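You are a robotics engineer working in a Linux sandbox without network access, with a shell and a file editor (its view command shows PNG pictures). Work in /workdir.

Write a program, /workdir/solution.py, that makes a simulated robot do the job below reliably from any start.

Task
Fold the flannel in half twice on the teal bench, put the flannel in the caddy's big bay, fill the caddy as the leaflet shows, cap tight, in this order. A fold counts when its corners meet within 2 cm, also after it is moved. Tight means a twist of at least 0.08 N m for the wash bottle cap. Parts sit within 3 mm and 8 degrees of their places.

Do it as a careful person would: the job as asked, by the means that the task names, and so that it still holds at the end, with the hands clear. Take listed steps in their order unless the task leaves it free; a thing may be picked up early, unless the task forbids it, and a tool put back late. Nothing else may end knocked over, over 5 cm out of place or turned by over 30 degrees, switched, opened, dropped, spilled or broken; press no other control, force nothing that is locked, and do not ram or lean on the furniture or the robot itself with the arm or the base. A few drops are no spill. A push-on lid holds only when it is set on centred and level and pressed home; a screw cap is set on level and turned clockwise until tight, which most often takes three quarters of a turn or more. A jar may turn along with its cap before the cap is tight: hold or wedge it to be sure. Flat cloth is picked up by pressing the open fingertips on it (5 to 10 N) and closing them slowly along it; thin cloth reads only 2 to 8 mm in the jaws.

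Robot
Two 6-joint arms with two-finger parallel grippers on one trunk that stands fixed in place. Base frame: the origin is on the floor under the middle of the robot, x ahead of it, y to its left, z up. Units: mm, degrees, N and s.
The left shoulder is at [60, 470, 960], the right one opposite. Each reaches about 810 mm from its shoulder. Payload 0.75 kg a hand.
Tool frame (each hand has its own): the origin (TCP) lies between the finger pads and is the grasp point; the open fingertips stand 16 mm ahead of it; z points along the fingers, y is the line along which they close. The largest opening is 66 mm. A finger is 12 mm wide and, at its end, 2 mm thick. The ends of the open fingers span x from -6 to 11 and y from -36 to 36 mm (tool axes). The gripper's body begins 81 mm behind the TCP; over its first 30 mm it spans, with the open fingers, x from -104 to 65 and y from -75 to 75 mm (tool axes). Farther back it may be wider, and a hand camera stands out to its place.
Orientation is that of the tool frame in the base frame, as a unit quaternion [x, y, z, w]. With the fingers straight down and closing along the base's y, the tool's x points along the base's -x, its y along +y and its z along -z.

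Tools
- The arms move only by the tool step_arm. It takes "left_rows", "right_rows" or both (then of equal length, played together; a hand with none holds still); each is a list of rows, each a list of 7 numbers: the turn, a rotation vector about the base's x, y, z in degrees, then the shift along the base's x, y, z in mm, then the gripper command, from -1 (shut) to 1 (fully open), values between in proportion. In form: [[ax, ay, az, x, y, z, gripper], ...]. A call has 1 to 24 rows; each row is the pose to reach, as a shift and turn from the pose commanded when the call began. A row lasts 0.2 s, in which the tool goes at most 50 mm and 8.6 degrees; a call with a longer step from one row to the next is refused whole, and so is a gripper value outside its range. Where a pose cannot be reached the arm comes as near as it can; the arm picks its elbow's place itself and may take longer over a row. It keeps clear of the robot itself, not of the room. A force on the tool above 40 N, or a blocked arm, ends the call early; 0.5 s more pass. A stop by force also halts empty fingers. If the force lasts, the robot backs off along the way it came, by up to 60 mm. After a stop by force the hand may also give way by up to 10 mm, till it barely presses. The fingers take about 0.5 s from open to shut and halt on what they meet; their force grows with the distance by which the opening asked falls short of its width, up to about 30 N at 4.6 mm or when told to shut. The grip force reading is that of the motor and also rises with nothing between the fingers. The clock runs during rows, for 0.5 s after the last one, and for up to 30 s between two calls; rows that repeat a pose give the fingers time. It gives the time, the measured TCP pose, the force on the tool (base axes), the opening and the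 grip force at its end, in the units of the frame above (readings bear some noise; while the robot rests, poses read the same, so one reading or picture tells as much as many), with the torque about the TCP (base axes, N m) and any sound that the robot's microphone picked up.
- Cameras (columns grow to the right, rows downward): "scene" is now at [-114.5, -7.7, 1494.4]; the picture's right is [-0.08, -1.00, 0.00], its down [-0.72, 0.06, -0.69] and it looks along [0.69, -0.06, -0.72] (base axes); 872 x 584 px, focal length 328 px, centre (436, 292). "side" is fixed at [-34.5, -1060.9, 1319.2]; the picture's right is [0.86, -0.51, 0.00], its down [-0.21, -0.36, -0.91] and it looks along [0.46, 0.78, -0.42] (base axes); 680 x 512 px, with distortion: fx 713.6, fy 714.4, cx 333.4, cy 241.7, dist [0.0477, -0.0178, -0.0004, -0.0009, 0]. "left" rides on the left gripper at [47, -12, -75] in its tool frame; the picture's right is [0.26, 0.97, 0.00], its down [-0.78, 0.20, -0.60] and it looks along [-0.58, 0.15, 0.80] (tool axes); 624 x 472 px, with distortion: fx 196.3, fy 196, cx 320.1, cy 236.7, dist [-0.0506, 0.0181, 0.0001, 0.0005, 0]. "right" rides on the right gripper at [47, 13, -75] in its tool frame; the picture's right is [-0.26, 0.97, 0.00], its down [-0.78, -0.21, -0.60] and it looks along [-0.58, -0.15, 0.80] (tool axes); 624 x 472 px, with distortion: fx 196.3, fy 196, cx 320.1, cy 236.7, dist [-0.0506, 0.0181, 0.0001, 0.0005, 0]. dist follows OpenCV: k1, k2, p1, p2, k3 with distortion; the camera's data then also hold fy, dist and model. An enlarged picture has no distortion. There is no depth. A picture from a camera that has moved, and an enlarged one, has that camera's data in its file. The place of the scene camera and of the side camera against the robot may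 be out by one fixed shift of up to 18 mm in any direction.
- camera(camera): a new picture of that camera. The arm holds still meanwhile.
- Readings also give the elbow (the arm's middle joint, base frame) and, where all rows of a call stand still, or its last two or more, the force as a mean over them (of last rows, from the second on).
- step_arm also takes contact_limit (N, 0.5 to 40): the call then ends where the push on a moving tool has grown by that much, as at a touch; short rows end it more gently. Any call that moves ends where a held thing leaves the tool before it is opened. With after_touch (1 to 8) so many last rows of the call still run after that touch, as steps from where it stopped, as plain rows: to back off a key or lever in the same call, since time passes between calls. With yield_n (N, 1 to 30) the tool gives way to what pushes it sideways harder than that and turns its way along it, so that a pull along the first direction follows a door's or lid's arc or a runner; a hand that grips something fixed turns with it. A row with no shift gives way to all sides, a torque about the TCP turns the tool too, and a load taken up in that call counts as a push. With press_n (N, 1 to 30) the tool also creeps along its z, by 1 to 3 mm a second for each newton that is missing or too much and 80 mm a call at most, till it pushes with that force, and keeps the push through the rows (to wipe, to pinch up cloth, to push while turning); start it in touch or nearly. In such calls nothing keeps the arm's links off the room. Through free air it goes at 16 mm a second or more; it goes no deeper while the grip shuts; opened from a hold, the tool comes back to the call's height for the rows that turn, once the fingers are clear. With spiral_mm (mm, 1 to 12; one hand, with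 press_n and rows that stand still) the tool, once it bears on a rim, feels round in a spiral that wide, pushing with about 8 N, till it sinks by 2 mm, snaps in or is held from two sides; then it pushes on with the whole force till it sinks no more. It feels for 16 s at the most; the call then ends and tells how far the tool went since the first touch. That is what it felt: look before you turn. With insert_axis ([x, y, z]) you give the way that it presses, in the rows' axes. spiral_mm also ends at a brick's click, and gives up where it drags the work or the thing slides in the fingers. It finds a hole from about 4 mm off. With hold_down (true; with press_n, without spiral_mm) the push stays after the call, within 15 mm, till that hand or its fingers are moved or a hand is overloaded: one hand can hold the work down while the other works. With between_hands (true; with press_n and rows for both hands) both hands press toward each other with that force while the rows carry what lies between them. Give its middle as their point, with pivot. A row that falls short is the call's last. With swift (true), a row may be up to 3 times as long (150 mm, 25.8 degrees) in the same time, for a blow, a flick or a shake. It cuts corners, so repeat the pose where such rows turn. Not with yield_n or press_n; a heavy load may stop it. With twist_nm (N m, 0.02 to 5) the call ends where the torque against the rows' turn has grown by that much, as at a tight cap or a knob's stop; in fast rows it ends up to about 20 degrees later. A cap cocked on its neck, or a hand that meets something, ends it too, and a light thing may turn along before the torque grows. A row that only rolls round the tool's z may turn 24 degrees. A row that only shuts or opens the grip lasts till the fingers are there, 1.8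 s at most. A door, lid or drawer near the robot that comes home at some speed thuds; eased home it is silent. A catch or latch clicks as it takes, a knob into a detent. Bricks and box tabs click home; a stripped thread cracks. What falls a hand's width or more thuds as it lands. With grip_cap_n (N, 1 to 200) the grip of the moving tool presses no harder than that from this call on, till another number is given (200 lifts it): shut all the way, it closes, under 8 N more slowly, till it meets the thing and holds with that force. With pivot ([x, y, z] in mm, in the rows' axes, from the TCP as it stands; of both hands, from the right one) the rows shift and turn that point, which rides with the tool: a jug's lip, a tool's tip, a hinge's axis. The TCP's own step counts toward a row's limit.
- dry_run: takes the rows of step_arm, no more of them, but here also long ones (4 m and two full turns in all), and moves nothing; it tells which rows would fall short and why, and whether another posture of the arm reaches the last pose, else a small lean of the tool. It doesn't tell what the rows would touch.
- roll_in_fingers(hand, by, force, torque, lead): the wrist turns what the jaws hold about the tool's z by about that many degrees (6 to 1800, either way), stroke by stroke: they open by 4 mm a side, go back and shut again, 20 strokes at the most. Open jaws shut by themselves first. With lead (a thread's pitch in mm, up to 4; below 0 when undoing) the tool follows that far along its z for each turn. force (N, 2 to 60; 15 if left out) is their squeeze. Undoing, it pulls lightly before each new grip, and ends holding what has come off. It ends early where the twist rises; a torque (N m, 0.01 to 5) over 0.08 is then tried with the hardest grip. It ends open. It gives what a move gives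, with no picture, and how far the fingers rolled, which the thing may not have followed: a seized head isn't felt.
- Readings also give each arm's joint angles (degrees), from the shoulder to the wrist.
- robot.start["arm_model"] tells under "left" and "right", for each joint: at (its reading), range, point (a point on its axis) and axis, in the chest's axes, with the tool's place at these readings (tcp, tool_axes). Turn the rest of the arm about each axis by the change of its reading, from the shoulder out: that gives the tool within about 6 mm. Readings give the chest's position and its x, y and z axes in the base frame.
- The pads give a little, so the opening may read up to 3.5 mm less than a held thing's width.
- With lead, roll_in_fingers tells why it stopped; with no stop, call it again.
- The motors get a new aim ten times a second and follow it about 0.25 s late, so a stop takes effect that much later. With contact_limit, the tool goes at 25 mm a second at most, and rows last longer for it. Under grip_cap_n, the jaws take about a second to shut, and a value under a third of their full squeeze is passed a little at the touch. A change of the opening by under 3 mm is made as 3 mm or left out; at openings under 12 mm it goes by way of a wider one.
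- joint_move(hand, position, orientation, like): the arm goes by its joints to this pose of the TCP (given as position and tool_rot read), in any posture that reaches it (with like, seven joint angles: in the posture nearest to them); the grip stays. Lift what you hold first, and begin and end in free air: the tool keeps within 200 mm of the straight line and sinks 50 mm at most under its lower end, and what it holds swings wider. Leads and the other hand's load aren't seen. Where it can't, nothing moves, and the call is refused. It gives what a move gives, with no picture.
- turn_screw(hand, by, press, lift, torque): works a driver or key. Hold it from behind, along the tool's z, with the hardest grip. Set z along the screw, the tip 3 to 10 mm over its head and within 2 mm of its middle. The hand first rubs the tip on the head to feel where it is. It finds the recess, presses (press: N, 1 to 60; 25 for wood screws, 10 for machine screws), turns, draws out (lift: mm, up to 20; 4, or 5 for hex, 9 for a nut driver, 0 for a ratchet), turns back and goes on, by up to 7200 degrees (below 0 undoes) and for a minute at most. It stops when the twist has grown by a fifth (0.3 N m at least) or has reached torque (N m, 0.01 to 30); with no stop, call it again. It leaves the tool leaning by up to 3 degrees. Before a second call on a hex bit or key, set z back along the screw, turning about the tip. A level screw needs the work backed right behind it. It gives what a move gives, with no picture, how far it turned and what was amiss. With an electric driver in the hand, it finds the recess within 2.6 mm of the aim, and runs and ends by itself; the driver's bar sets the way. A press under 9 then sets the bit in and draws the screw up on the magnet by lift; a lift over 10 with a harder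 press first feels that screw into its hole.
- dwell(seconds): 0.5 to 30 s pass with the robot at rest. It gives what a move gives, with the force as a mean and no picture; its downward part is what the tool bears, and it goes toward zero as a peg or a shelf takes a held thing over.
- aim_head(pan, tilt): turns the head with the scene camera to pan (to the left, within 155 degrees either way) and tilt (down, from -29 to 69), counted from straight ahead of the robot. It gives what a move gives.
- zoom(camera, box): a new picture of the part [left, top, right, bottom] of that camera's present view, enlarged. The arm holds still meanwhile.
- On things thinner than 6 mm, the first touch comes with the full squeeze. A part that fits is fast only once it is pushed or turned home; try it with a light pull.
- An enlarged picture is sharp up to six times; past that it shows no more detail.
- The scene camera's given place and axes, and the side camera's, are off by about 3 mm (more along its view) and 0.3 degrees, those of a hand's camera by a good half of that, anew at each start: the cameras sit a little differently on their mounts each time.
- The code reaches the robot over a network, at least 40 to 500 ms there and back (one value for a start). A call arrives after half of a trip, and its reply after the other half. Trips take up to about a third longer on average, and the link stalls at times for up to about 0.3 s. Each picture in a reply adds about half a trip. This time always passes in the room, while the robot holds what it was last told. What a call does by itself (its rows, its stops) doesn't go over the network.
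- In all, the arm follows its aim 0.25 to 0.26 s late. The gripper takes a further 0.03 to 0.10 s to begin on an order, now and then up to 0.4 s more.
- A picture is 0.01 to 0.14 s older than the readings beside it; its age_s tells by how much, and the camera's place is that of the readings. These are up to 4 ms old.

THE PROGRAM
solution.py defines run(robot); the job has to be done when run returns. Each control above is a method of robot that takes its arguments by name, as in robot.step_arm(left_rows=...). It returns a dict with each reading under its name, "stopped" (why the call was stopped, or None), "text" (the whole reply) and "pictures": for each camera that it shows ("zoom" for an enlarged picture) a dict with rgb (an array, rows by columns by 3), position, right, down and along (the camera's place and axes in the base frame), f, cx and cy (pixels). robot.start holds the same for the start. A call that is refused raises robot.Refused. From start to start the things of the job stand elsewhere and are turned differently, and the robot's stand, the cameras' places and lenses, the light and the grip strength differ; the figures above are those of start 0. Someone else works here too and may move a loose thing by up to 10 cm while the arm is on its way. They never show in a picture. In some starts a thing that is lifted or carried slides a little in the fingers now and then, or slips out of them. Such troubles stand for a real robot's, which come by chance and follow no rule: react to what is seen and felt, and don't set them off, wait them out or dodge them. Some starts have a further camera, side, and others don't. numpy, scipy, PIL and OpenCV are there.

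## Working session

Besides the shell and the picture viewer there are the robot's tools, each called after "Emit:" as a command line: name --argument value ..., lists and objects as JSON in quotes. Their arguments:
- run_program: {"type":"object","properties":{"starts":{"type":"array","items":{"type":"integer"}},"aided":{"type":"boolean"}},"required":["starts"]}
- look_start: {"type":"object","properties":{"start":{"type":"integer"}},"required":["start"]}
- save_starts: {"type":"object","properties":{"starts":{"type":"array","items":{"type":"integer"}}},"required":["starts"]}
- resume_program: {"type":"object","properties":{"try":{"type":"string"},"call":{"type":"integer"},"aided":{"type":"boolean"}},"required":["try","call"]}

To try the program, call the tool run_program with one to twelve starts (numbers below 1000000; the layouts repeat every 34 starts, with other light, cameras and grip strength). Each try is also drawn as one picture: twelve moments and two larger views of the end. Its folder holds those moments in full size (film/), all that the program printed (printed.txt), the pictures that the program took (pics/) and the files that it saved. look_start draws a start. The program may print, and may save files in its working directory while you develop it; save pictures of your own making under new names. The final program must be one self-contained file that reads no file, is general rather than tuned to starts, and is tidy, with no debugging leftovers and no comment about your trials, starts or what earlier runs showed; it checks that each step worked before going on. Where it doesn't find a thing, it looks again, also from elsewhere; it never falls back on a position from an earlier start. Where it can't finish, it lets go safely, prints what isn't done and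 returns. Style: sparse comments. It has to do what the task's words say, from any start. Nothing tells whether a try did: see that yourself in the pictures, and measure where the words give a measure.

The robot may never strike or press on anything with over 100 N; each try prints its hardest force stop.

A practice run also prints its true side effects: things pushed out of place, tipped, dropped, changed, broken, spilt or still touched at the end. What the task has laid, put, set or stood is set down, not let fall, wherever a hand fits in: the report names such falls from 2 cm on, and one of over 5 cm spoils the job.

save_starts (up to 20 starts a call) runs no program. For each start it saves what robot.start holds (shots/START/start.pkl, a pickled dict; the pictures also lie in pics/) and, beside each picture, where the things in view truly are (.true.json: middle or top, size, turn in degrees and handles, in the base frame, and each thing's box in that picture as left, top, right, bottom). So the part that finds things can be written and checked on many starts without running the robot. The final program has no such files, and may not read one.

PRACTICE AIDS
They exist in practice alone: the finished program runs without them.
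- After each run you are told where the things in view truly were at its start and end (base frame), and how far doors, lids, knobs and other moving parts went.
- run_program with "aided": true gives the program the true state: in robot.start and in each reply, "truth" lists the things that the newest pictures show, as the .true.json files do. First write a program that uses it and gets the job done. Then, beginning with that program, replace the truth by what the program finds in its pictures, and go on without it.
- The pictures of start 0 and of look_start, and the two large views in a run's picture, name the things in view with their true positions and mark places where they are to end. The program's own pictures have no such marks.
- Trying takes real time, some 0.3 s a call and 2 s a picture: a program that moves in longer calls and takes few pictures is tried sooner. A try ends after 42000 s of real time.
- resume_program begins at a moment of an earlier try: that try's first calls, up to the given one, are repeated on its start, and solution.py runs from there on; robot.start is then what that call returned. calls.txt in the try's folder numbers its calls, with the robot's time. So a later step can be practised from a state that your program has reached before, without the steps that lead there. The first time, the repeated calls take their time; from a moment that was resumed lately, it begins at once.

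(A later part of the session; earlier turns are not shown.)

```bash
cd /workdir; cat src/c_fit.py src/d_shapes.py src/e_room.py
```

```text
# ---------------------------------------------------------------- fitting models to edges

# One finger and its carriage, as convex pieces in the tool frame, counted from its inner face.
FINGER = [
    np.array([[x, y, z] for ends, y, z in [((-1, 9.2), -1, 14.7), ((-1, 9.2), 3.5, 14.7), ((-23, 21), 4, -46),
                                           ((-21, 19), 28, -40)] for x in ends]),
    np.array([[x, y, z] for ends, z in [((-23, 22), -42), ((-28, 29.5), -55), ((-24, 22), -76)] for x in ends
              for y in (4, 29)]),
]


def profiles(image, pixels, normals, offsets, along=(-1, 0, 1)):
    """Samples of the image across each edge."""
    tangents = np.stack([-normals[:, 1], normals[:, 0]], 1)
    line = pixels[:, None] + normals[:, None] * offsets[None, :, None]
    return sum(cv2.remap(image, (line + k * tangents[:, None]).astype(np.float32), None, cv2.INTER_LINEAR,
                         borderMode=cv2.BORDER_REPLICATE) for k in along) / len(along)


def find_edges(image, pixels, normals, reach, least):
    """The nearest strong step along each normal: a rise in a grey image, any change in a colour one."""
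    offsets = np.arange(-reach - 2.5, reach + 2.6, 0.5)
    slope = 2 * ndimage.gaussian_filter1d(profiles(image, pixels, normals, offsets), 1.6, axis=1, order=1)
    if slope.ndim == 3:
        slope = np.sqrt((slope ** 2).mean(2))
    peak = (slope[:, 1:-1] >= slope[:, :-2]) & (slope[:, 1:-1] >= slope[:, 2:]) & (slope[:, 1:-1] > least)
    score = peak * np.sqrt(np.maximum(slope[:, 1:-1], 0)) * np.exp(-0.7 * (offsets[1:-1] / reach) ** 2)
    k = score[:, 4:-4].argmax(1) + 5
    rows = np.arange(len(pixels))
    a, b, c = slope[rows, k - 1], slope[rows, k], slope[rows, k + 1]
    found = offsets[k] + 0.25 * np.clip((a - c) / np.minimum(a - 2 * b + c, -1e-6), -1, 1)
    return found, peak[rows, k - 1]


def edge_normals(view, points, tangents):
    pixels = view.project(points)
    t = unit(view.project(points + 0.3 * tangents) - pixels)
    return pixels, np.stack([-t[:, 1], t[:, 0]], 1)


class Fit:
    """A model's pose in a view, refined from a guess with covariance cov by laying its edges on the picture's."""

    def __init__(self, view, T, cov, stages, guess=None, near=0.8):
        self.T, self.cov, self.share, self.count = T, cov, 0.0, 0
        guess = T if guess is None else guess
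        prior = np.linalg.inv(cov)
        for edges, image, reach, least in stages:
            local, pixels, normals = edges(view, self.T)
            total = len(local)
            if total < 15:
                return
            offset, found = find_edges(image, pixels, normals, reach, least)
            if found.sum() < 12:
                return
            local, normals = local[found], normals[found]
            target = pixels[found] + normals * offset[found, None]
            for scale in (0.5, 0.3, 0.2, 0.15):
                points = apply(self.T, local)
                pixels = view.project(points)
                miss = ((target - pixels) * normals).sum(1)
                pull = np.stack([((view.project(points + 0.01 * e) - pixels) * normals).sum(1)
                                 for e in np.eye(3)], 1) * 100
                J = np.c_[pull, np.cross(points - self.T[:3, 3], pull)]
                # Neighbouring edge points err together, so each counts for less.
                weight = 0.5 / (1 + (miss / (scale * max(reach, 2.5))) ** 2) / max(1, reach / 3) ** 2
                self.info = J.T @ (J * weight[:, None])
                step = np.linalg.solve(self.info + prior, J.T @ (weight * miss) + prior @ gap(guess, self.T))
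                self.T = nudged(self.T, step)
        self.cov = np.linalg.inv(self.info + prior)
        self.count = int((np.abs(miss - J @ step) < near).sum())
        self.share = self.count / total


def fit_fingers(view, mount, width):
    """The camera's true place on the hand, from the outline of the open fingertips; None if they don't show."""
    heel, toe = vec(-0.44, width / 2 - 0.68, 14.15), vec(8.64, width / 2 - 0.68, 14.15)
    lines = [(heel, toe - heel, np.linspace(0.15, 0.85, 7)), (heel, vec(-0.358, 0.098, -1), np.linspace(2, 40, 14)),
             (toe + vec(0, 3.53, 0), vec(0.215, 0.392, -1), np.linspace(2, 22, 9))]
    local, tangents, cores = np.array([np.array([start + way * k, unit(way), (0, width / 2 + 4, -4)]) * (1, side, 1)
                                       for side in (-1, 1) for start, way, steps in lines
                                       for k in steps]).transpose(1, 0, 2)

    def edges(view, T):
        pixels, normals = edge_normals(view, apply(T, local), tangents)
        outward = np.sign(((pixels - view.project(apply(T, cores))) * normals).sum(1))
        return local, pixels, normals * outward[:, None]

    view = copy.copy(view)
    view.T = mount
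    grey = 16 * np.sqrt(view.rgb.max(2).astype(np.float32))
    M = lever(-mount[:3, 3])
    fit = Fit(view, np.eye(4), M @ spread(2.0, 0.2) @ M.T, [(edges, grey, reach, 3) for reach in (9, 7, 5, 3, 2)])
    return inv(fit.T) @ mount if fit.share > 0.8 else None


# ---------------------------------------------------------------- the caddy (its own frame, z from the bench)

FLOOR, RIM = 13.0, 22.0
BAY = vec(66.5, 0, 8)
SHORT_PEG, TALL_PEG, SOCKET = vec(-68, 60, FLOOR), vec(-68, -4, FLOOR), vec(-62, -64, FLOOR)
LONG_FRAME, SQUARE_FRAME = vec(-130, 36, FLOOR), vec(-127, -64, FLOOR)
OUTLINE = np.array([[-165, -103, 0], [165, -103, 0], [165, 103, 0], [-165, 103, 0]], float)


def frame_walls(centre, a, b, wall, foot, top):
    x, y = centre[:2]
    return [[[x - a, y - b, foot], [x - a + wall, y + b, top]], [[x + a - wall, y - b, foot], [x + a, y + b, top]],
            [[x - a, y - b, foot], [x + a, y - b + wall, top]], [[x - a, y + b - wall, foot], [x + a, y + b, top]]]


WALLS = np.array(frame_walls((0, 0), 165, 103, 6, 0, RIM) + [[[-31.9, -97, FLOOR], [-26.2, 97, RIM - 0.05]]]
                 + frame_walls(LONG_FRAME, 21.8, 54.8, 3.9, FLOOR, RIM - 0.05)
                 + frame_walls(SQUARE_FRAME, 22.57, 22.57, 3.9, FLOOR, 28), float)
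SOLIDS = np.concatenate([WALLS, [[[-26, -97, 0], [159, 97, 8]], [[-159, -97, 0], [-26, 97, FLOOR]]]])


def wall_edges(step=4.0):
    lines = [(vec(-159, s * 97, FLOOR), vec(-32, s * 97, FLOOR)) for s in (-1, 1)]
    lines.append((vec(-159, -97, FLOOR), vec(-159, 97, FLOOR)))
    for low, high in WALLS:
        corners = box_corners(low, high)
        lines += [(corners[i], corners[i | bit]) for i in range(8) for bit in (1, 2, 4) if not i & bit]
    points, tangents = [], []
    for a, b in lines:
        count = max(1, int(norm(b - a) / step))
        points += [a + (b - a) * (k + 0.5) / count for k in range(count)]
        tangents += [unit(b - a)] * count
    return np.array(points), np.array(tangents)


WALL_POINTS, WALL_TANGENTS = wall_edges()


def first_hit(boxes, eye, rays):
    rays = np.where(np.abs(rays) < 1e-9, 1e-9, rays)[:, None]
    a, b = (boxes[None, :, 0] - eye) / rays, (boxes[None, :, 1] - eye) / rays
    near, far = np.minimum(a, b).max(-1), np.maximum(a, b).min(-1)
    near = np.where((near <= far) & (near > 0), near, 1e6)
    return np.where(near.min(1) < 1e6, near.argmin(1), -1), near.min(1)


def caddy_edges(view, T, creases=True):
    """The caddy's visible edges, with normals that point to the brighter wood."""
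    pixels, normals = edge_normals(view, apply(T, WALL_POINTS), WALL_TANGENTS @ T[:3, :3].T)
    eye = apply(inv(T), view.eye)
    keep = np.nonzero(view.sees(pixels))[0]
    to = WALL_POINTS[keep] - eye
    keep = keep[first_hit(SOLIDS, eye, unit(to))[1] > np.linalg.norm(to, axis=1) - 0.05]
    pixels, normals = pixels[keep], normals[keep]

    def level(offset):
        rays = view.rays(pixels + normals * offset) @ T[:3, :3]
        solid, distance = first_hit(SOLIDS, eye, rays)
        top = creases & (eye[2] + rays[:, 2] * distance > SOLIDS[solid, 1, 2] - 1e-3)
        return np.where((solid < 0) | (solid > len(WALLS)), 0, np.where(solid == len(WALLS), -1, 1 + top))

    a, b = level(0.3), level(-0.3)
    clear = (a != b) & (a >= 0) & (b >= 0) & (a == level(2.0)) & (b == level(-2.0))
    return WALL_POINTS[keep][clear], pixels[clear], (normals * np.where(a > b, 1, -1)[:, None])[clear]


def caddy_outline(view, T):
    return caddy_edges(view, T, creases=False)


def fit_caddy(view, T, cov):
    """Finds the caddy near T; where the guess is loose, tries turns of the view first."""
    rgb = view.rgb.astype(np.float32)
    if view.f[0] > 600:
        rgb = cv2.GaussianBlur(rgb, (0, 0), 0.9)
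    hue, wood = rgb[..., 0] - rgb[..., 1], rgb[..., 0] - 0.6 * rgb[..., 1]
    fine = [(caddy_edges, wood, reach, 2.5) for reach in (2.5, 2, 2)]
    local, pixels, normals = caddy_outline(view, T)
    if len(local) < 30:
        return Fit(view, T, cov, [])
    points = apply(T, local[::len(local) // 150 + 1])
    normals = normals[::len(local) // 150 + 1]
    root = np.linalg.cholesky(cov)
    drift = np.mean(sum(((view.project(apply(nudged(T, d), local)) - pixels) ** 2).sum(1) for d in root.T)) ** 0.5
    starts = [T]
    if drift > 3:
        soft = cv2.GaussianBlur(hue, (0, 0), max(2.0, drift / 8))
        slope = np.dstack([cv2.Sobel(soft, cv2.CV_32F, 1, 0), cv2.Sobel(soft, cv2.CV_32F, 0, 1)])
        slope /= np.linalg.norm(slope, axis=2, keepdims=True) + 12
        draws = np.random.default_rng(0).normal(size=(6000, 6)) @ root.T * 1.2
        for shrink in (0.35, 0.15, 0):
            arm = points - T[:3, 3]
            swing = np.cross(draws[:, None, 3:], arm)
            moved = points + draws[:, None, :3] + swing + np.cross(draws[:, None, 3:], swing) / 2
            at = np.clip(view.project(moved), 0, view.size - 1).round().astype(int)
            order = np.argsort(-(slope[at[..., 1], at[..., 0]] * normals).sum((1, 2)))
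            best = draws[order[:20]]
            draws = np.repeat(best, 150, 0) + np.random.default_rng(1).normal(size=(3000, 6)) @ root.T * shrink
        starts += [nudged(T, d) for d in best[[0, 4, 12]]]
    rough = [(caddy_outline, hue, reach, 2.0) for reach in ((8, 6, 4, 3) if drift > 3 else (4, 3))]
    fits = []
    for start in starts[::-1]:
        fits.append(Fit(view, start, cov, rough + fine, guess=T))
        if fits[-1].share > 0.85:
            break
    return max(fits, key=lambda fit: fit.count)


def spot_caddy(view):
    """The caddy's rough pose from a wide view, by matching its plan. The bay's colour suits wood and flannel."""
    plan = Plan((100, -650), (900, 500), 4.0)
    flat, valid = plan.warp(view, BENCH + RIM)
    patch = Plan((-185, -185), (185, 185), 1.0)
    best = (-1.0, None)
    for yaw in range(-45, 46, 3):
        turn = flat_pose(0, 0, yaw, 0)
        picture = np.full(patch.shape + (3,), (70, 110, 100), np.float32)
        for (low, high), colour in zip(SOLIDS[::-1], [(45, 58, 48), (165, 115, 70)] + [(175, 120, 72)] * len(WALLS)):
            picture[patch.fill(apply(turn, box_corners(low, high)[[0, 2, 6, 4]]))] = colour
        picture[patch.fill(apply(turn, box_corners(BAY - 76, BAY + 76)[[0, 2, 6, 4]]))] = (205, 120, 70)
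        inside = patch.fill(apply(turn, OUTLINE * 1.12)).astype(np.float32)
        picture, inside = (cv2.resize(a, (93, 93), interpolation=cv2.INTER_AREA) for a in (picture, inside))
        score = cv2.matchTemplate(flat, picture, cv2.TM_CCOEFF_NORMED, mask=np.dstack([inside] * 3))
        score = np.nan_to_num(score, posinf=0, neginf=0) * valid[46:-46, 46:-46]
        cell = np.unravel_index(score.argmax(), score.shape)
        if score[cell] > best[0]:
            best = (float(score[cell]), flat_pose(*plan.world(np.add(cell, 46)), yaw))
    return best
# ---------------------------------------------------------------- the parts: shapes (z from the foot) and colours

def lathe(*profile):
    return np.concatenate([ring(radius, z, 48) for radius, z in profile])


def block(a, b, low, high, rounding):
    ball = np.concatenate([ring(np.cos(t), np.sin(t), 16) for t in np.linspace(-np.pi / 2, np.pi / 2, 7)])
    middle, half = vec(0, 0, (low + high) / 2), vec(a, b, (high - low) / 2) - rounding
    signs = box_corners((-1, -1, -1), (1, 1, 1))
    return np.concatenate([middle + half * s + rounding * ball[(ball * s >= -1e-9).all(1)] for s in signs])


class Kind:
    """pieces: convex, top first. skin: those that bear its colour. colour: the bounds of its hue, strength and
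    brightness (see tones). turn: after how many degrees it looks the same, 0 if round. label: a gap in the colour."""

    def __init__(self, pieces, skin, colour, turn=0, label=0):
        self.pieces, self.skin, self.colour = pieces, np.concatenate(pieces[skin]), colour
        self.turn, self.label = turn, label
        self.points = np.concatenate(pieces)
        self.half, self.height = self.points[:, :2].max(0), self.points[:, 2].max()
        self.box = box_corners(np.r_[-self.half, 0], np.r_[self.half, self.height])
        self.middle = UP * (self.skin[:, 2].min() + self.skin[:, 2].max()) / 2
        self.on_side = pose(UP * self.half[1], rot((0, np.pi / 2, 0))) @ pose(-self.middle)

    def either_way(self, T):
        """T, and for a part that lies on its side also T turned end for end."""
        return [T, T @ pose(2 * self.middle, np.diag([1, -1, -1]))] if lies(T) else [T]


def lies(T):
    return T[2, 2] < 0.7


def as_level_as(T, guess):
    return nudged(guess, gap(T, guess) * vec(1, 1, 1, 0, 0, 1))


def standing_doubt(kind, T, shift, rise, turn):
    """The root of the covariance of a part's pose that rests on something level."""
    turn = turn if kind.turn or lies(T) else 0.01
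    return lever(-T[:3, :3] @ kind.middle) @ np.diag(vec(shift, shift, rise, 0.3 * DEG, 0.3 * DEG, turn * DEG))


KINDS = {
    "bottle": Kind([lathe((5.5, 80), (8, 77), (8, 65)), block(18, 18, 0, 65, 3.8)],
                   slice(1, 2), ((70, 145), (0.2, 2), (-2, 1)), 90, 40),
    "velvet brush": Kind([block(50, 17, 7, 36, 4.8), block(48.5, 15.5, 0, 7.5, 1)],
                         slice(0, 2), ((-36, 14), (0.28, 1.05), (-2, 0.15)), 180),
    "weight": Kind([lathe((13, 36), (14, 35)), lathe((14, 35), (14, 22)), lathe((23.3, 22), (24, 21.3)),
                    lathe((24, 21.3), (24, 0.7), (23.3, 0))], slice(0, 4), ((-105, -48), (0.4, 4), (-2, 1))),
    "stylus brush": Kind([lathe((6.8, 40), (12.3, 35.7), (12.3, 19.8)), lathe((4.65, 19.8), (4.65, 3), (2.8, 0))],
                         slice(0, 1), ((-13, 16), (0.68, 4), (-2, 1))),
    "stand": Kind([lathe((5.7, 17)), lathe((20, 17)), lathe((20, 17), (20, 0))],
                  slice(1, 3), ((-50, -24), (0.32, 1.1), (-1.5, 1)), label=14),
    "adapter": Kind([lathe((4.05, 17.7)), lathe((18.5, 18), (19, 17.5)), lathe((19, 17.5), (19, 0))],
                    slice(1, 2), ((-40, 40), (0.14, 0.4), (-0.35, 2))),
    "cap": Kind([lathe((12.1, 18), (13.6, 15.3), (13.6, 0))], slice(0, 1), ((-40, 40), (0.13, 0.4), (-0.4, 2))),
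}


def tones(view):
    """Each pixel against the teal bench: the direction and the size of its change in log(R/G) and log(B/G),
    and its change in log(G)."""
    if not hasattr(view, "tones"):
        level = np.log(cv2.GaussianBlur(view.rgb.astype(np.float32), (0, 0), 0.7) + 12)
        t = np.dstack([level[..., 0] - level[..., 1], level[..., 2] - level[..., 1], level[..., 1]])
        some, teal = t[::4, ::4].reshape(-1, 3), vec(-0.22, -0.07, 4.9)
        bench = some[(np.abs(some - teal) < (0.15, 0.12, 0.5)).all(1)]
        t -= (np.median(bench, 0) if len(bench) > len(some) / 12 else teal).astype(np.float32)
        view.tones = np.degrees(np.arctan2(t[..., 1], t[..., 0])), np.hypot(t[..., 0], t[..., 1]), t[..., 2]
    return view.tones


def coloured(view, colour):
    like = (~view.hidden).astype(np.float32)
    for value, (low, high), edge in zip(tones(view), colour, (6, 0.06, 0.2)):
        like *= np.clip(np.minimum(value - low, high - value) / edge + 0.5, 0, 1)
    return like


def closed(mask, radius):
    pad = int(radius) + 2
    grown = cv2.distanceTransform(np.pad(~mask, pad, constant_values=True).astype(np.uint8), cv2.DIST_L2, 5) <= radius
    return cv2.distanceTransform(grown.astype(np.uint8), cv2.DIST_L2, 5)[pad:-pad, pad:-pad] > radius


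def likeness(view, kind, near):
    like = coloured(view, kind.colour)
    if kind.label:
        like = np.maximum(like, closed(cv2.blur(like, (3, 3)) > 0.5, kind.label / 2 * view.scale(near)) & ~view.hidden)
    return like


def outline_of(pieces, view, T, step=4.0):
    """Points on the outlines of convex pieces, each of which hides those after it, with outward normals."""
    found, covered = [], np.zeros(view.hidden.shape, np.uint8)
    for piece in pieces:
        pixels = np.clip(view.project(apply(T, piece)), -3000, 3000)
        hull = cv2.convexHull(pixels.astype(np.float32), returnPoints=False).ravel()
        loop = np.r_[hull, hull[0]]
        sides = np.diff(pixels[loop], axis=0)
        run = np.r_[0, np.cumsum(np.linalg.norm(sides, axis=1) + 1e-9)]
        count = int(np.clip(run[-1] / step, 16, 400))
        at = np.arange(0.5, count) * run[-1] / count
        local = np.stack([np.interp(at, run, piece[loop, k]) for k in range(3)], 1)
        side = unit(sides[np.searchsorted(run, at) - 1])
        spots = view.project(apply(T, local))
        keep = view.sees(spots) & (view.pick(covered, spots) == 0)
        found.append((local[keep], spots[keep], np.c_[side[:, 1], -side[:, 0]][keep]))
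        polygon = pixels[hull].round().astype(np.int32)
        cv2.fillConvexPoly(covered, polygon, 1)
        cv2.polylines(covered, [polygon], True, 1, 3)
    return [np.concatenate(column) for column in zip(*found)]


def seek(view, kind, like, T, root):
    """Draws poses about T (root: the root of their covariance) until the outline parts the kind's colour from
    the rest. Returns how well it does so, from 0 to 1, and the pose."""
    rng, scale, score = np.random.default_rng(0), view.scale(T[:3, 3]), 0.0
    for shrink, band in ((1, 4.5), (0.5, 3.2), (0.25, 2.2), (0.1, 1.8)):
        local, _, normals = outline_of([kind.skin], view, T, 3 * scale)
        if len(local) < 8:
            return 0.0, T
        draws = rng.normal(size=(500, root.shape[1])) @ root.T * shrink
        draws[0] = 0
        arm = local @ T[:3, :3].T
        swing = np.cross(draws[:, None, 3:], arm)
        pixels = view.project(T[:3, 3] + arm + draws[:, None, :3] + swing + np.cross(draws[:, None, 3:], swing) / 2)
        steps = [normals * max(band * scale, 1.2) * share for share in (0.4, 1)]
        scores = sum((view.pick(like, pixels - d) - view.pick(like, pixels + d)) * view.sees(pixels + d, 0)
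                     for d in steps).mean(1) / 2
        score, T = float(scores.max()), nudged(T, draws[scores.argmax()])
    inner = view.project(apply(T, np.concatenate([local + (local.mean(0) - local) * s for s in (0.2, 0.4, 0.6)])))
    seen = view.sees(inner, 0)
    return score * min(1, 1.25 * view.pick(like, inner[seen]).sum() / max(seen.sum(), 1)), T


def fit_part(view, kind, T, cov, guess=None):
    scale = view.scale(T[:3, 3])
    image = 16 * np.sqrt(cv2.GaussianBlur(view.rgb.astype(np.float32), (0, 0), max(0.6, scale / 5)))

    def edges(view, T):
        return outline_of(kind.pieces, view, T, max(2.0, scale))

    stages = [(edges, image, max(2.0, np.round(2 * reach * scale) / 2), 1.5) for reach in (1.8, 1.2, 0.8, 0.6)]
    return Fit(view, T, cov, stages, guess, near=max(0.8, 0.3 * scale))


def locate(view, kind, guess, root):
    """The best fit of a part about guess (root: the root of its covariance), and how much of its colour is there."""
    like = likeness(view, kind, guess[:3, 3])
    cov = root @ root.T
    fits = [fit_part(view, kind, guess, cov)]
    for width in (0.5, 1.0):
        if max(fit.share for fit in fits) < 0.8:
            fits.append(fit_part(view, kind, seek(view, kind, like, guess, root * width)[1], cov, guess))
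    best = max(fits, key=lambda fit: fit.share + 0.04 * (fit is fits[0]))
    return best, seek(view, kind, like, best.T, np.diag(vec(0.3, 0.3, 0.3, 0, 0, 0)))[0]


def spot_parts(view, kind, low, high, lying=False, most=5):
    """Fits of the parts of this kind that seem to stand (or lie) within these bounds, with their scores."""
    like = likeness(view, kind, np.r_[np.add(low, high)[:2] / 2, BENCH])
    plan, rest = Plan(low, high, 3.0), kind.on_side if lying else np.eye(4)
    flat, valid = plan.warp(view, BENCH + apply(rest, kind.middle)[2], cv2.GaussianBlur(like, (0, 0), 1.0))
    size = np.sqrt(apply(rest, kind.skin)[:, :2].max(0).prod()) / 3
    blob = cv2.GaussianBlur(flat * valid, (0, 0), 0.7 * size) - 0.7 * cv2.GaussianBlur(flat * valid, (0, 0), 2 * size)
    peaks = np.argwhere((blob > 0.08) & (blob >= ndimage.maximum_filter(blob, 9)))
    found = []
    for cell in sorted(peaks, key=lambda cell: -blob[tuple(cell)])[:most]:
        starts = [flat_pose(*plan.world(cell), yaw) @ rest for yaw in range(0, 180 if lying else kind.turn or 1, 30)]
        hits = [seek(view, kind, like, T, standing_doubt(kind, T, 7, 0, 12)) for T in starts]
        for score, T in sorted(hits, key=lambda hit: -hit[0])[:3 if lying else 1]:
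            for T in kind.either_way(T) if score > 0.42 and view.sees(view.project(apply(T, kind.middle)), 0) else []:
                root = standing_doubt(kind, T, 3, 1, 8)
                fit = fit_part(view, kind, T, root @ root.T)
                fit.T = as_level_as(fit.T, T)
                found.append((score, fit))
    return [(score, fit) for score, fit in found if fit.share > 0.38]
# ---------------------------------------------------------------- keeping clear

def lattice(low, high, step):
    axes = [np.linspace(a, b, int((b - a) / step + 1.6)) for a, b in zip(low, high)]
    return np.stack(np.meshgrid(*axes), -1).reshape(-1, 3)


def hand_points(width):
    """Points over the fingers and over the side of the gripper's body that faces them, in the tool frame."""
    finger = np.concatenate([lattice((-2 - 0.35 * d, 0.085 * d, TIP - d), (9 + 0.27 * d, min(3 + 0.44 * d, 28), TIP - d), 8)
                             for d in (0, 5, 10, 16, 23, 31, 40, 50, 60, 72)]) + vec(0, width / 2, 0)
    return np.concatenate([finger, finger * vec(1, -1, 1), lattice((-19, -76, -90), (19, 76, -73), 16),
                           lattice((19, -27, -90), (64, 27, -70), 14), lattice((-116, -22, -125), (-40, 22, -92), 19)])


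class Solid:
    """A prism on a rounded rectangle, along the z of T."""

    def __init__(self, T, a, b, low, high, rounding=0.0):
        self.back, self.core, self.span, self.rounding = inv(T), vec(a, b) - rounding, (low, high), rounding

    def distance(self, points):
        p = apply(self.back, points)
        out = np.abs(p[..., :2]) - self.core
        side = np.linalg.norm(np.maximum(out, 0), axis=-1) + np.minimum(out.max(-1), 0) - self.rounding
        over = np.maximum(self.span[0] - p[..., 2], p[..., 2] - self.span[1])
        return np.where((side > 0) & (over > 0), np.hypot(side, over), np.maximum(side, over))


def clearance(poses, points, solids):
    """For each pose of these points, their least distance from the solids."""
    poses = np.asarray(poses)
    moved = np.einsum("nij,pj->npi", poses[:, :3, :3], points) + poses[:, None, :3, 3]
    reach = np.linalg.norm(points, axis=1).max() + 30
    least = np.full(len(poses), 30.0)
    for solid in solids:
        near = solid.distance(poses[:, :3, 3]) < reach
        if near.any():
            least[near] = np.minimum(least[near], solid.distance(moved[near]).min(1))
    return least


def caddy_solids(caddy):
    solids = [Solid(caddy @ pose((low + high) / 2 * vec(1, 1, 0)), *(high - low)[:2] / 2, -20, high[2])
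              for low, high in SOLIDS]
    return solids + [Solid(caddy @ pose(at * vec(1, 1, 0)), radius, radius, 0, top, radius)
                     for at, radius, top in ((SHORT_PEG, 3.5, 31), (TALL_PEG, 3.5, 43), (SOCKET, 11.5, 28))]


def part_solids(kind, T):
    solids = []
    for piece in kind.pieces:
        a, b = piece[:, :2].max(0)
        solids.append(Solid(T, a, b, piece[:, 2].min(), piece[:, 2].max(), a if abs(piece[:, :2]).sum(1).max() < 1.5 * a
                            and abs(a - b) < 1 else 2))
    return solids


def spot_leaflet(view, caddy):
    """The leaflet that leans behind the caddy, as a solid; if it does not show, all the room that it may take."""
    plan = Plan(caddy[:2, 3] + (170, -300), caddy[:2, 3] + (400, 300), 3.0)
    _, strength, light = (plan.warp(view, BENCH, tone)[0] for tone in tones(view))
    white = ndimage.binary_opening(closed((light > 0) & (strength > 0.12) & (strength < 0.45), 2), iterations=2)
    labels, count = ndimage.label(white)
    sizes = ndimage.sum(white, labels, range(count + 1))
    if sizes.max() < 1000:
        return Solid(caddy @ pose((330, 130, 0)), 100, 260, 0, 300)
    points = plan.xy[labels == sizes.argmax()]
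    foot = np.array([points[points[:, 1] == y].min(0) for y in np.unique(points[:, 1])])
    lines = [(np.sum(np.abs(foot @ toward(yaw)[:2] - near) < 4), yaw, near) for yaw in range(-20, 21)
             for near in [np.percentile(foot @ toward(yaw)[:2], 15) + 1]]
    _, yaw, near = max(lines)
    turn = flat_pose(0, 0, yaw)
    local = points @ turn[:2, :2]
    end = local[local[:, 0] < near + 20, 1].min()
    return Solid(turn @ pose((near - 3, end + 210, 0), rot((0, 27 * DEG, 0))) @ pose((90, 0, 0)), 90, 214, 0, 310)
```

```bash
cd /workdir; cat src/f_flannel.py src/m_bench.py src/y_job.py src/z_main.py; cat dev/harness.py exp/all.py
```

```text
# ---------------------------------------------------------------- seeing the flannel

HALF = 151.5
SQUARE = np.array([[-1, 1, 0], [-1, -1, 0], [1, -1, 0], [1, 1, 0]], float)


def redness(view):
    way, strength, _ = tones(view)
    return strength * np.cos(way * DEG)


def cream(view, near):
    """How much each pixel looks like one of the flannel's cream lines."""
    way, _, light = tones(view)
    red, ridge = redness(view), light - cv2.GaussianBlur(light, (0, 0), 7 * view.scale(near))
    return (np.clip(np.minimum(red - 0.24, 0.66 - red) / 0.08, 0, 1) * np.clip(ridge / 0.12, 0, 1)
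            * (way < -12) * ~view.hidden).astype(np.float32)


def flannel_points(view, low, high, height, least=0.45, step=1.0):
    """The points of the bench's plan that the flannel covers within these bounds."""
    plan = Plan(low, high, step)
    red, valid = plan.warp(view, BENCH + height, redness(view))
    labels, count = ndimage.label(closed(ndimage.binary_opening((red > least) & valid), 7 / step))
    sizes = np.bincount(labels.ravel())[1:]
    points = plan.xy[labels == sizes.argmax() + 1] if count else np.zeros((0, 2))
    return np.c_[points, np.full(len(points), BENCH)]


class Outline:
    """The flannel's outline: its pose, half sizes, and corners from near left round by near right."""

    def __init__(self, points):
        middle, size, turn = cv2.minAreaRect(points[:, :2].astype(np.float32))
        local = apply(inv(flat_pose(*middle, wrap(turn, 90))), points)
        self.points, self.half = points, np.ptp(local, axis=0) / 2
        self.corners = points[(local @ SQUARE.T).argmax(0)]

    @property
    def yaw(self):
        near_left, near_right, far_right, far_left = self.corners
        return heading(far_left + far_right - near_left - near_right + np.cross(near_left + far_left - near_right - far_right, UP))

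    @property
    def T(self):
        return flat_pose(*self.corners.mean(0)[:2], self.yaw)

    def measures(self, along, across, within):
        return np.abs(2 * self.half[:2] - (along, across)).max() < within

    def complete(self):
        """Makes up, from the other three, a corner of the open flannel whose tip is hidden."""
        excess = self.corners.T @ (1, -1, 1, -1)
        for k in (0, 2):
            if excess @ unit(self.corners[k - 2] - self.corners[k]) > 3:
                self.corners[k] -= excess


def laid_on(ends, marks, T):
    """The level pose that lays two ends, which have the pose T within it, on these marks."""
    ends = apply(T, ends)
    turn = flat_pose(0, 0, heading(marks[0] - marks[1]) - heading(ends[0] - ends[1]), 0)
    return pose(marks.mean(0)) @ turn @ pose(-ends.mean(0))


def corner_in(view, guess, ahead, inward, height, inset):
    """Where the near edge and a side edge meet, going by their first centimetres; None if that does not show."""
    points = flannel_points(view, guess - 70, guess + 70, height, step=0.7)
    if len(points) < 1000:
        return None
    a, b = points @ ahead, points @ inward
    tip = (a + b).argmin()
    near, side = a[np.abs(b - b[tip] - inset) < 6].min(), b[np.abs(a - a[tip] - 18) < 10].min()
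    corner = ahead * near + inward * side + UP * BENCH
    beside = corner + UP * height + np.array([inset * inward - 4 * ahead, 18 * ahead - 4 * inward])
    return corner if norm(corner - guess) < 30 and view.sees(view.project(beside)).all() else None


class Pattern:
    """The open flannel's corners and cream lines in its own frame. They show where a layer lies, either side up."""

    def __init__(self, view, outline):
        self.T = outline.T
        plan = Plan(outline.corners.min(0), outline.corners.max(0), 2.5)
        lines = plan.xy[plan.warp(view, BENCH + 2, cream(view, outline.T[:3, 3]))[0] > 0.6]
        self.corners = apply(inv(self.T), outline.corners)
        self.lines = apply(inv(self.T), np.c_[lines, np.full(len(lines), BENCH)])
        across = apply(inv(self.T), outline.points)
        across = across[np.abs(across[:, 0]) < 8, 1]
        self.middles = np.array([[0, across.max(), 0], [0, across.min(), 0]])

    def patch(self, low, high):
        lines = self.lines[((self.lines[:, :2] > low) & (self.lines[:, :2] < high)).all(1)]
        return lines[::len(lines) // 400 + 1]

    def find(self, view, guess, low, high, reach=22.0):
        """The pose, near guess, of the flat patch between these bounds, and how much of its lines shows there."""
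        points = apply(guess, self.patch(low, high))
        middle = points.mean(0)
        like = cv2.GaussianBlur(cream(view, middle), (0, 0), 1.5 * view.scale(middle))
        best, step = np.zeros(3), vec(reach, reach, 8 * DEG)
        for count in (6, 2, 2, 2, 2):
            step = step / count
            draws = best + lattice((-count,) * 3, (count,) * 3, 1) * step
            turned = (points - middle)[:, :2] @ (1, 1j) * np.exp(1j * draws[:, 2:]) + draws[:, :2] @ [[1], [1j]]
            pixels = view.project(middle + np.stack([turned.real, turned.imag, np.zeros(turned.shape)], -1))
            scores = (view.pick(like, pixels) * view.sees(pixels, 0)).mean(1)
            best = draws[scores.argmax()]
        return pose(middle + np.r_[best[:2], 0], rot(UP * best[2])) @ pose(-middle) @ guess, float(scores.max())
# ---------------------------------------------------------------- getting to know the bench

class Bench:
    """The two arms and the scene camera, brought into one frame by way of the caddy."""

    def __init__(self, robot):
        self.robot = robot
        self.left, self.right = Arm(robot, "left"), Arm(robot, "right")
        self.scene_fix = np.eye(4)
        self.caddy = self.area = self.leaflet = None

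    def scene(self, around=None):
        """A scene picture, enlarged about these points if any are given."""
        if around is None:
            view = self.wide = View(self.robot.camera(camera="scene")["pictures"]["scene"])
        else:
            self.wide.T = self.scene_fix @ self.wide.told
            view = View(self.robot.zoom(camera="scene", box=self.wide.box_about(around))["pictures"]["zoom"])
        view.T = self.scene_fix @ view.told
        return view

    def rise(self, arm, height):
        if arm.aim[2, 3] < BENCH + height - 10:
            arm.go(arm.raised(arm.aim, height))
        arm.sync()

    def park(self, arm):
        side = np.sign(arm.shoulder[1])
        target = hand_pose(arm.shoulder + vec(270, -20 * side, 80), 0)
        if norm(gap(target, arm.T)[:3]) > 40:
            self.rise(arm, 170)
            arm.swing(target)

    def find_caddy(self):
        """Finds the caddy with the scene camera; the first sight of it fixes that camera's place."""
        for arm in (self.left, self.right):
            arm.sync()
            self.park(arm)
        first = self.caddy is None
        doubt = vec(12, 12, 11, 0.35 * DEG, 0.35 * DEG, 2 * DEG) if first else vec(8, 8, 1, 0.2 * DEG, 0.2 * DEG, 2 * DEG)
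        for pan, tilt in ((-4, 49), (-4, 58), (-25, 49), (20, 49)):
            self.robot.aim_head(pan=pan, tilt=tilt)
            score, rough = spot_caddy(self.scene())
            if score < 0.25:
                continue
            fit = fit_caddy(self.scene(apply(rough, OUTLINE * 1.12)), rough, np.diag(doubt ** 2))
            note('survey', score, fit.share, fit.count, fit.T[:3, 3], rotvec_of(fit.T[:3, :3]) / DEG)  #dev
            if fit.share > (0.55 if first else 0.4):
                self.caddy = flat_pose(*fit.T[:2, 3], heading(fit.T[:3, 0]))
                if first:
                    self.scene_fix, self.area = self.caddy @ inv(fit.T), self.caddy[:3, 3].copy()
                    self.wide.T = self.scene_fix @ self.wide.told
                    self.leaflet = spot_leaflet(self.wide, self.caddy)
                return
        raise Trouble("the caddy was not found")

    def follow_caddy(self, view):
        """Brings the caddy's place up to date from a scene view, or else looks for it anew."""
        fit = fit_caddy(view, self.caddy, np.diag(vec(4, 4, 1, 0.2 * DEG, 0.2 * DEG, 1.5 * DEG) ** 2))
        note('follow', fit.share, fit.count, gap(fit.T, self.caddy) / vec(1, 1, 1, DEG, DEG, DEG))  #dev
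        if fit.share < 0.55:
            return self.find_caddy()
        self.caddy = flat_pose(*fit.T[:2, 3], heading(fit.T[:3, 0]))

    def sight(self, arm, view):
        """Corrects an arm's model, and the view, by the caddy in its picture."""
        M = lever(self.caddy[:3, 3] - view.eye)
        fit = fit_caddy(view, self.caddy, M @ arm.camera_cov() @ M.T)
        camera = self.caddy @ inv(fit.T) @ view.T
        note('sight', arm.side, fit.share, fit.count, gap(camera, view.T) / vec(1, 1, 1, DEG, DEG, DEG))  #dev
        if fit.share < 0.55 or fit.count < 120:
            return False
        M = lever(view.eye - self.caddy[:3, 3])
        arm.learn(camera, M @ np.linalg.inv(fit.info + 1e-6 * np.eye(6)) @ M.T)
        view.T = camera
        return True

    def calibrate(self, arm):
        middle = apply(self.caddy, (-30, 0, 0))
        way, far = arm.bearing(middle), norm((middle - arm.shoulder)[:2])
        good = 0
        for swing, back, height, turn, lean in ((0, 140, 190, 0, 0), (16, 170, 140, 25, 0), (-16, 60, 140, -25, 20),
                                                (0, 230, 130, 0, 25), (8, 40, 150, 45, -8), (-8, 120, 220, -10, 0)):
            p = arm.shoulder + toward(way + swing) * min(far - back, 540 + 2 * lean)
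            p[2] = BENCH + height
            facing = heading(middle - p)
            arm.swing(hand_pose(p, way + np.clip(wrap(facing - way) + turn, -70, 70), lean, way + swing))
            view = arm.look()
            arm.find_fingers(view)
            good += self.sight(arm, view)
            if good == 5:
                break
        return good >= 3

    def get_ready(self):
        self.find_caddy()
        for arm in (self.left, self.right):
            for _ in range(3):
                if self.calibrate(arm):
                    break
                self.find_caddy()
            else:
                raise Trouble(f"the {arm.side} hand could not make out the caddy")
            self.park(arm)
        checkpoint(self, 'cal')  #dev
# ---------------------------------------------------------------- the job

class Job(Folding):
    def steps(self):
        return [("make out the bench", self.get_ready), ("fold the flannel", self.first_fold),
                ("fold it again", self.second_fold), ("put it in the big bay", self.stow),
                ("fill the caddy", self.fill), ("screw the cap on tight", self.cap_bottle)]

    def withdraw(self):
        self.let_be()
        for arm in self.hands:
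            self.park(arm)

    def do(self, steps):
        for k, (_, step) in enumerate(steps):
            try:
                step()
            except (Trouble, self.robot.Refused) as trouble:
                note('TROUBLE', traceback.format_exc())  #dev
                print(f"Not done: {'; '.join(name for name, _ in steps[k:])} ({trouble})")
                break
        self.withdraw()
def run(robot):
    job = Job(robot)
    job.do(job.steps())
# ---- dev harness (never in the final file)
import pickle, time, base64, zlib, traceback
np.set_printoptions(linewidth=200, suppress=True, precision=2)
_NOTES = []
class Logged:
    def __init__(s, robot, first=0):
        s._r = robot; s.n = first; s.start = robot.start; s.Refused = robot.Refused; s.log = [(first, 'start', {}, s._slim(robot.start))]
        s.truth = {}; s._truth(robot.start); s.clock = robot.start.get('clock', 0)
    def _truth(s, r):
        t = r.get('truth')
        if t: s.last_truth = t
    def _slim(s, r):
        r = dict(r); r['pictures'] = {k: {a: b for a, b in p.items() if a != 'rgb'} for k, p in (r.get('pictures') or {}).items()}
        return r
    def __getattr__(s, name):
        f = getattr(s._r, name)
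        def call(**kw):
            r = f(**kw); s.n += 1; s.log.append((s.n, name, kw, s._slim(r))); s._truth(r); s.clock = r.get('clock', s.clock)
            if r.get('stopped'): note('STOP', r['stopped'])
            if 'ound' in r.get('text', '') and r.get('sound'): note('SOUND', r.get('sound'))
            return r
        return call
_ROBOT = [None]
def note(*a):
    r = _ROBOT[0]
    line = ('[%d %.0fs] ' % (r.n, r.clock) if r else '') + ' '.join(('%.2f' % x) if isinstance(x, float) else str(x) for x in a)
    _NOTES.append(line)
    if r is None: print(line)
    else:
        with open('notes.txt', 'a') as f: f.write(line + '\n')
KEPT = ('Part', 'Solid', 'Pattern')
def _plain(o):
    if isinstance(o, View): return ('__view__', {k: v for k, v in o.__dict__.items() if k not in ('rgb', 'hidden')})
    if type(o).__name__ in KEPT: return ('__obj__', type(o).__name__, _plain(o.__dict__))
    if isinstance(o, dict): return {k: _plain(v) for k, v in o.items() if k not in ('robot', 'pictures', 'dev_at')}
    if type(o) in (list, tuple): return type(o)(_plain(v) for v in o)
    if type(o).__name__ == 'Arm': return ('__arm__', o.side)
    return o
def checkpoint(job, name):
    if _ROBOT[0] is None: return
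    st = dict(call=job.robot.n, job=_plain(job.__dict__), left=_plain(job.left.__dict__), right=_plain(job.right.__dict__))
    pickle.dump(st, open('ck_%s.pkl' % name, 'wb')); note('CHECKPOINT', name)
def restore(robot, st):
    job = Job.__new__(Job); arms = {side: Arm.__new__(Arm) for side in ('left', 'right')}
    def back(o):
        if type(o) is tuple and len(o) > 1 and isinstance(o[0], str):
            if o[0] == '__arm__': return arms[o[1]]
            if o[0] == '__view__':
                v = View.__new__(View); v.__dict__.update(o[1]); v.hidden = np.zeros(v.size[::-1].astype(int), bool); return v
            if o[0] == '__obj__':
                c = globals()[o[1]]; v = c.__new__(c); v.__dict__.update(back(o[2])); return v
        if isinstance(o, dict): return {k: back(v) for k, v in o.items()}
        if type(o) in (list, tuple): return type(o)(back(v) for v in o)
        return o
    for side, a in arms.items(): a.adrift = False; a.push = 0.0; a.__dict__.update(back(st[side])); a.robot = robot
    job.__dict__.update(back(st['job'])); job.robot = robot
    job.__dict__.setdefault('area', job.caddy[:3, 3].copy())
    job.__dict__.setdefault('leaflet', Solid(job.caddy @ pose((350, 130, 0)), 100, 200, 0, 300))
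    job.__dict__.setdefault('parts', [Part(name) for name in KINDS for _ in range(2 if name == 'adapter' else 1)])
    job.__dict__.setdefault('pattern', None)
    for p in job.parts: p.__dict__.setdefault('fallen', False)
    return job
def keep(name, **things):
    pickle.dump(_plain(things), open('%s.pkl' % name, 'wb'))
def keep_view(view, **more):
    if _ROBOT[0] is None: return
    d = dict(view.__dict__); d['hidden'] = zlib.compress(np.packbits(d['hidden']).tobytes()); d['jpg'] = cv2.imencode('.png', d.pop('rgb'))[1]
    pickle.dump(dict(view=('__view__', d), truth=_ROBOT[0].__dict__.get('last_truth'), **_plain(more)), open('view_%03d.pkl' % _ROBOT[0].n, 'wb'))
def true_thing(robot, name):
    return [t for t in robot.__dict__.get('last_truth', []) if t['name'] == name]
def run(robot):
    st = pickle.loads(zlib.decompress(base64.b64decode(STATE))) if STATE else None
    robot = Logged(robot, st['call'] if st else 0); _ROBOT[0] = robot; t0 = time.time()
    try:
        experiment(restore(robot, st) if st else Job(robot))
    except Exception:
        note(traceback.format_exc()); print(traceback.format_exc()[-150:])
    note('END wall', time.time() - t0, 'cpu', time.process_time())
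    pickle.dump(robot.log, open('log.pkl', 'wb'))
def tip_height(arm):
    return min(apply(arm.T, (x, y * arm.width / 2, TIP))[2] for x in (-2, 10) for y in (-1, 1)) - BENCH
def cloth_note(job, view, what, **more):
    keep_view(view, what=what, **more)
    f = true_thing(job.robot, 'flannel'); c = true_thing(job.robot, 'record care caddy')
    if c: job.off = np.r_[job.caddy[:2, 3] - c[0]['centre'][:2], 0]
    if not f: return
    P = np.array(f[0]['own_corners']) + getattr(job, 'off', 0) - UP * BENCH
    D = np.linalg.norm(P[:, None] - P[None], axis=2)
    note('   TRUE', what, np.round(P).astype(int).tolist(), 'top', f[0]['top_z'] - BENCH, 'AB %.0f DC %.0f max %.0f' % (D[0, 3], D[1, 2], D.max()))
def experiment(job):
    job.do(job.steps()[job.caddy is not None:])
    job.packet()
```

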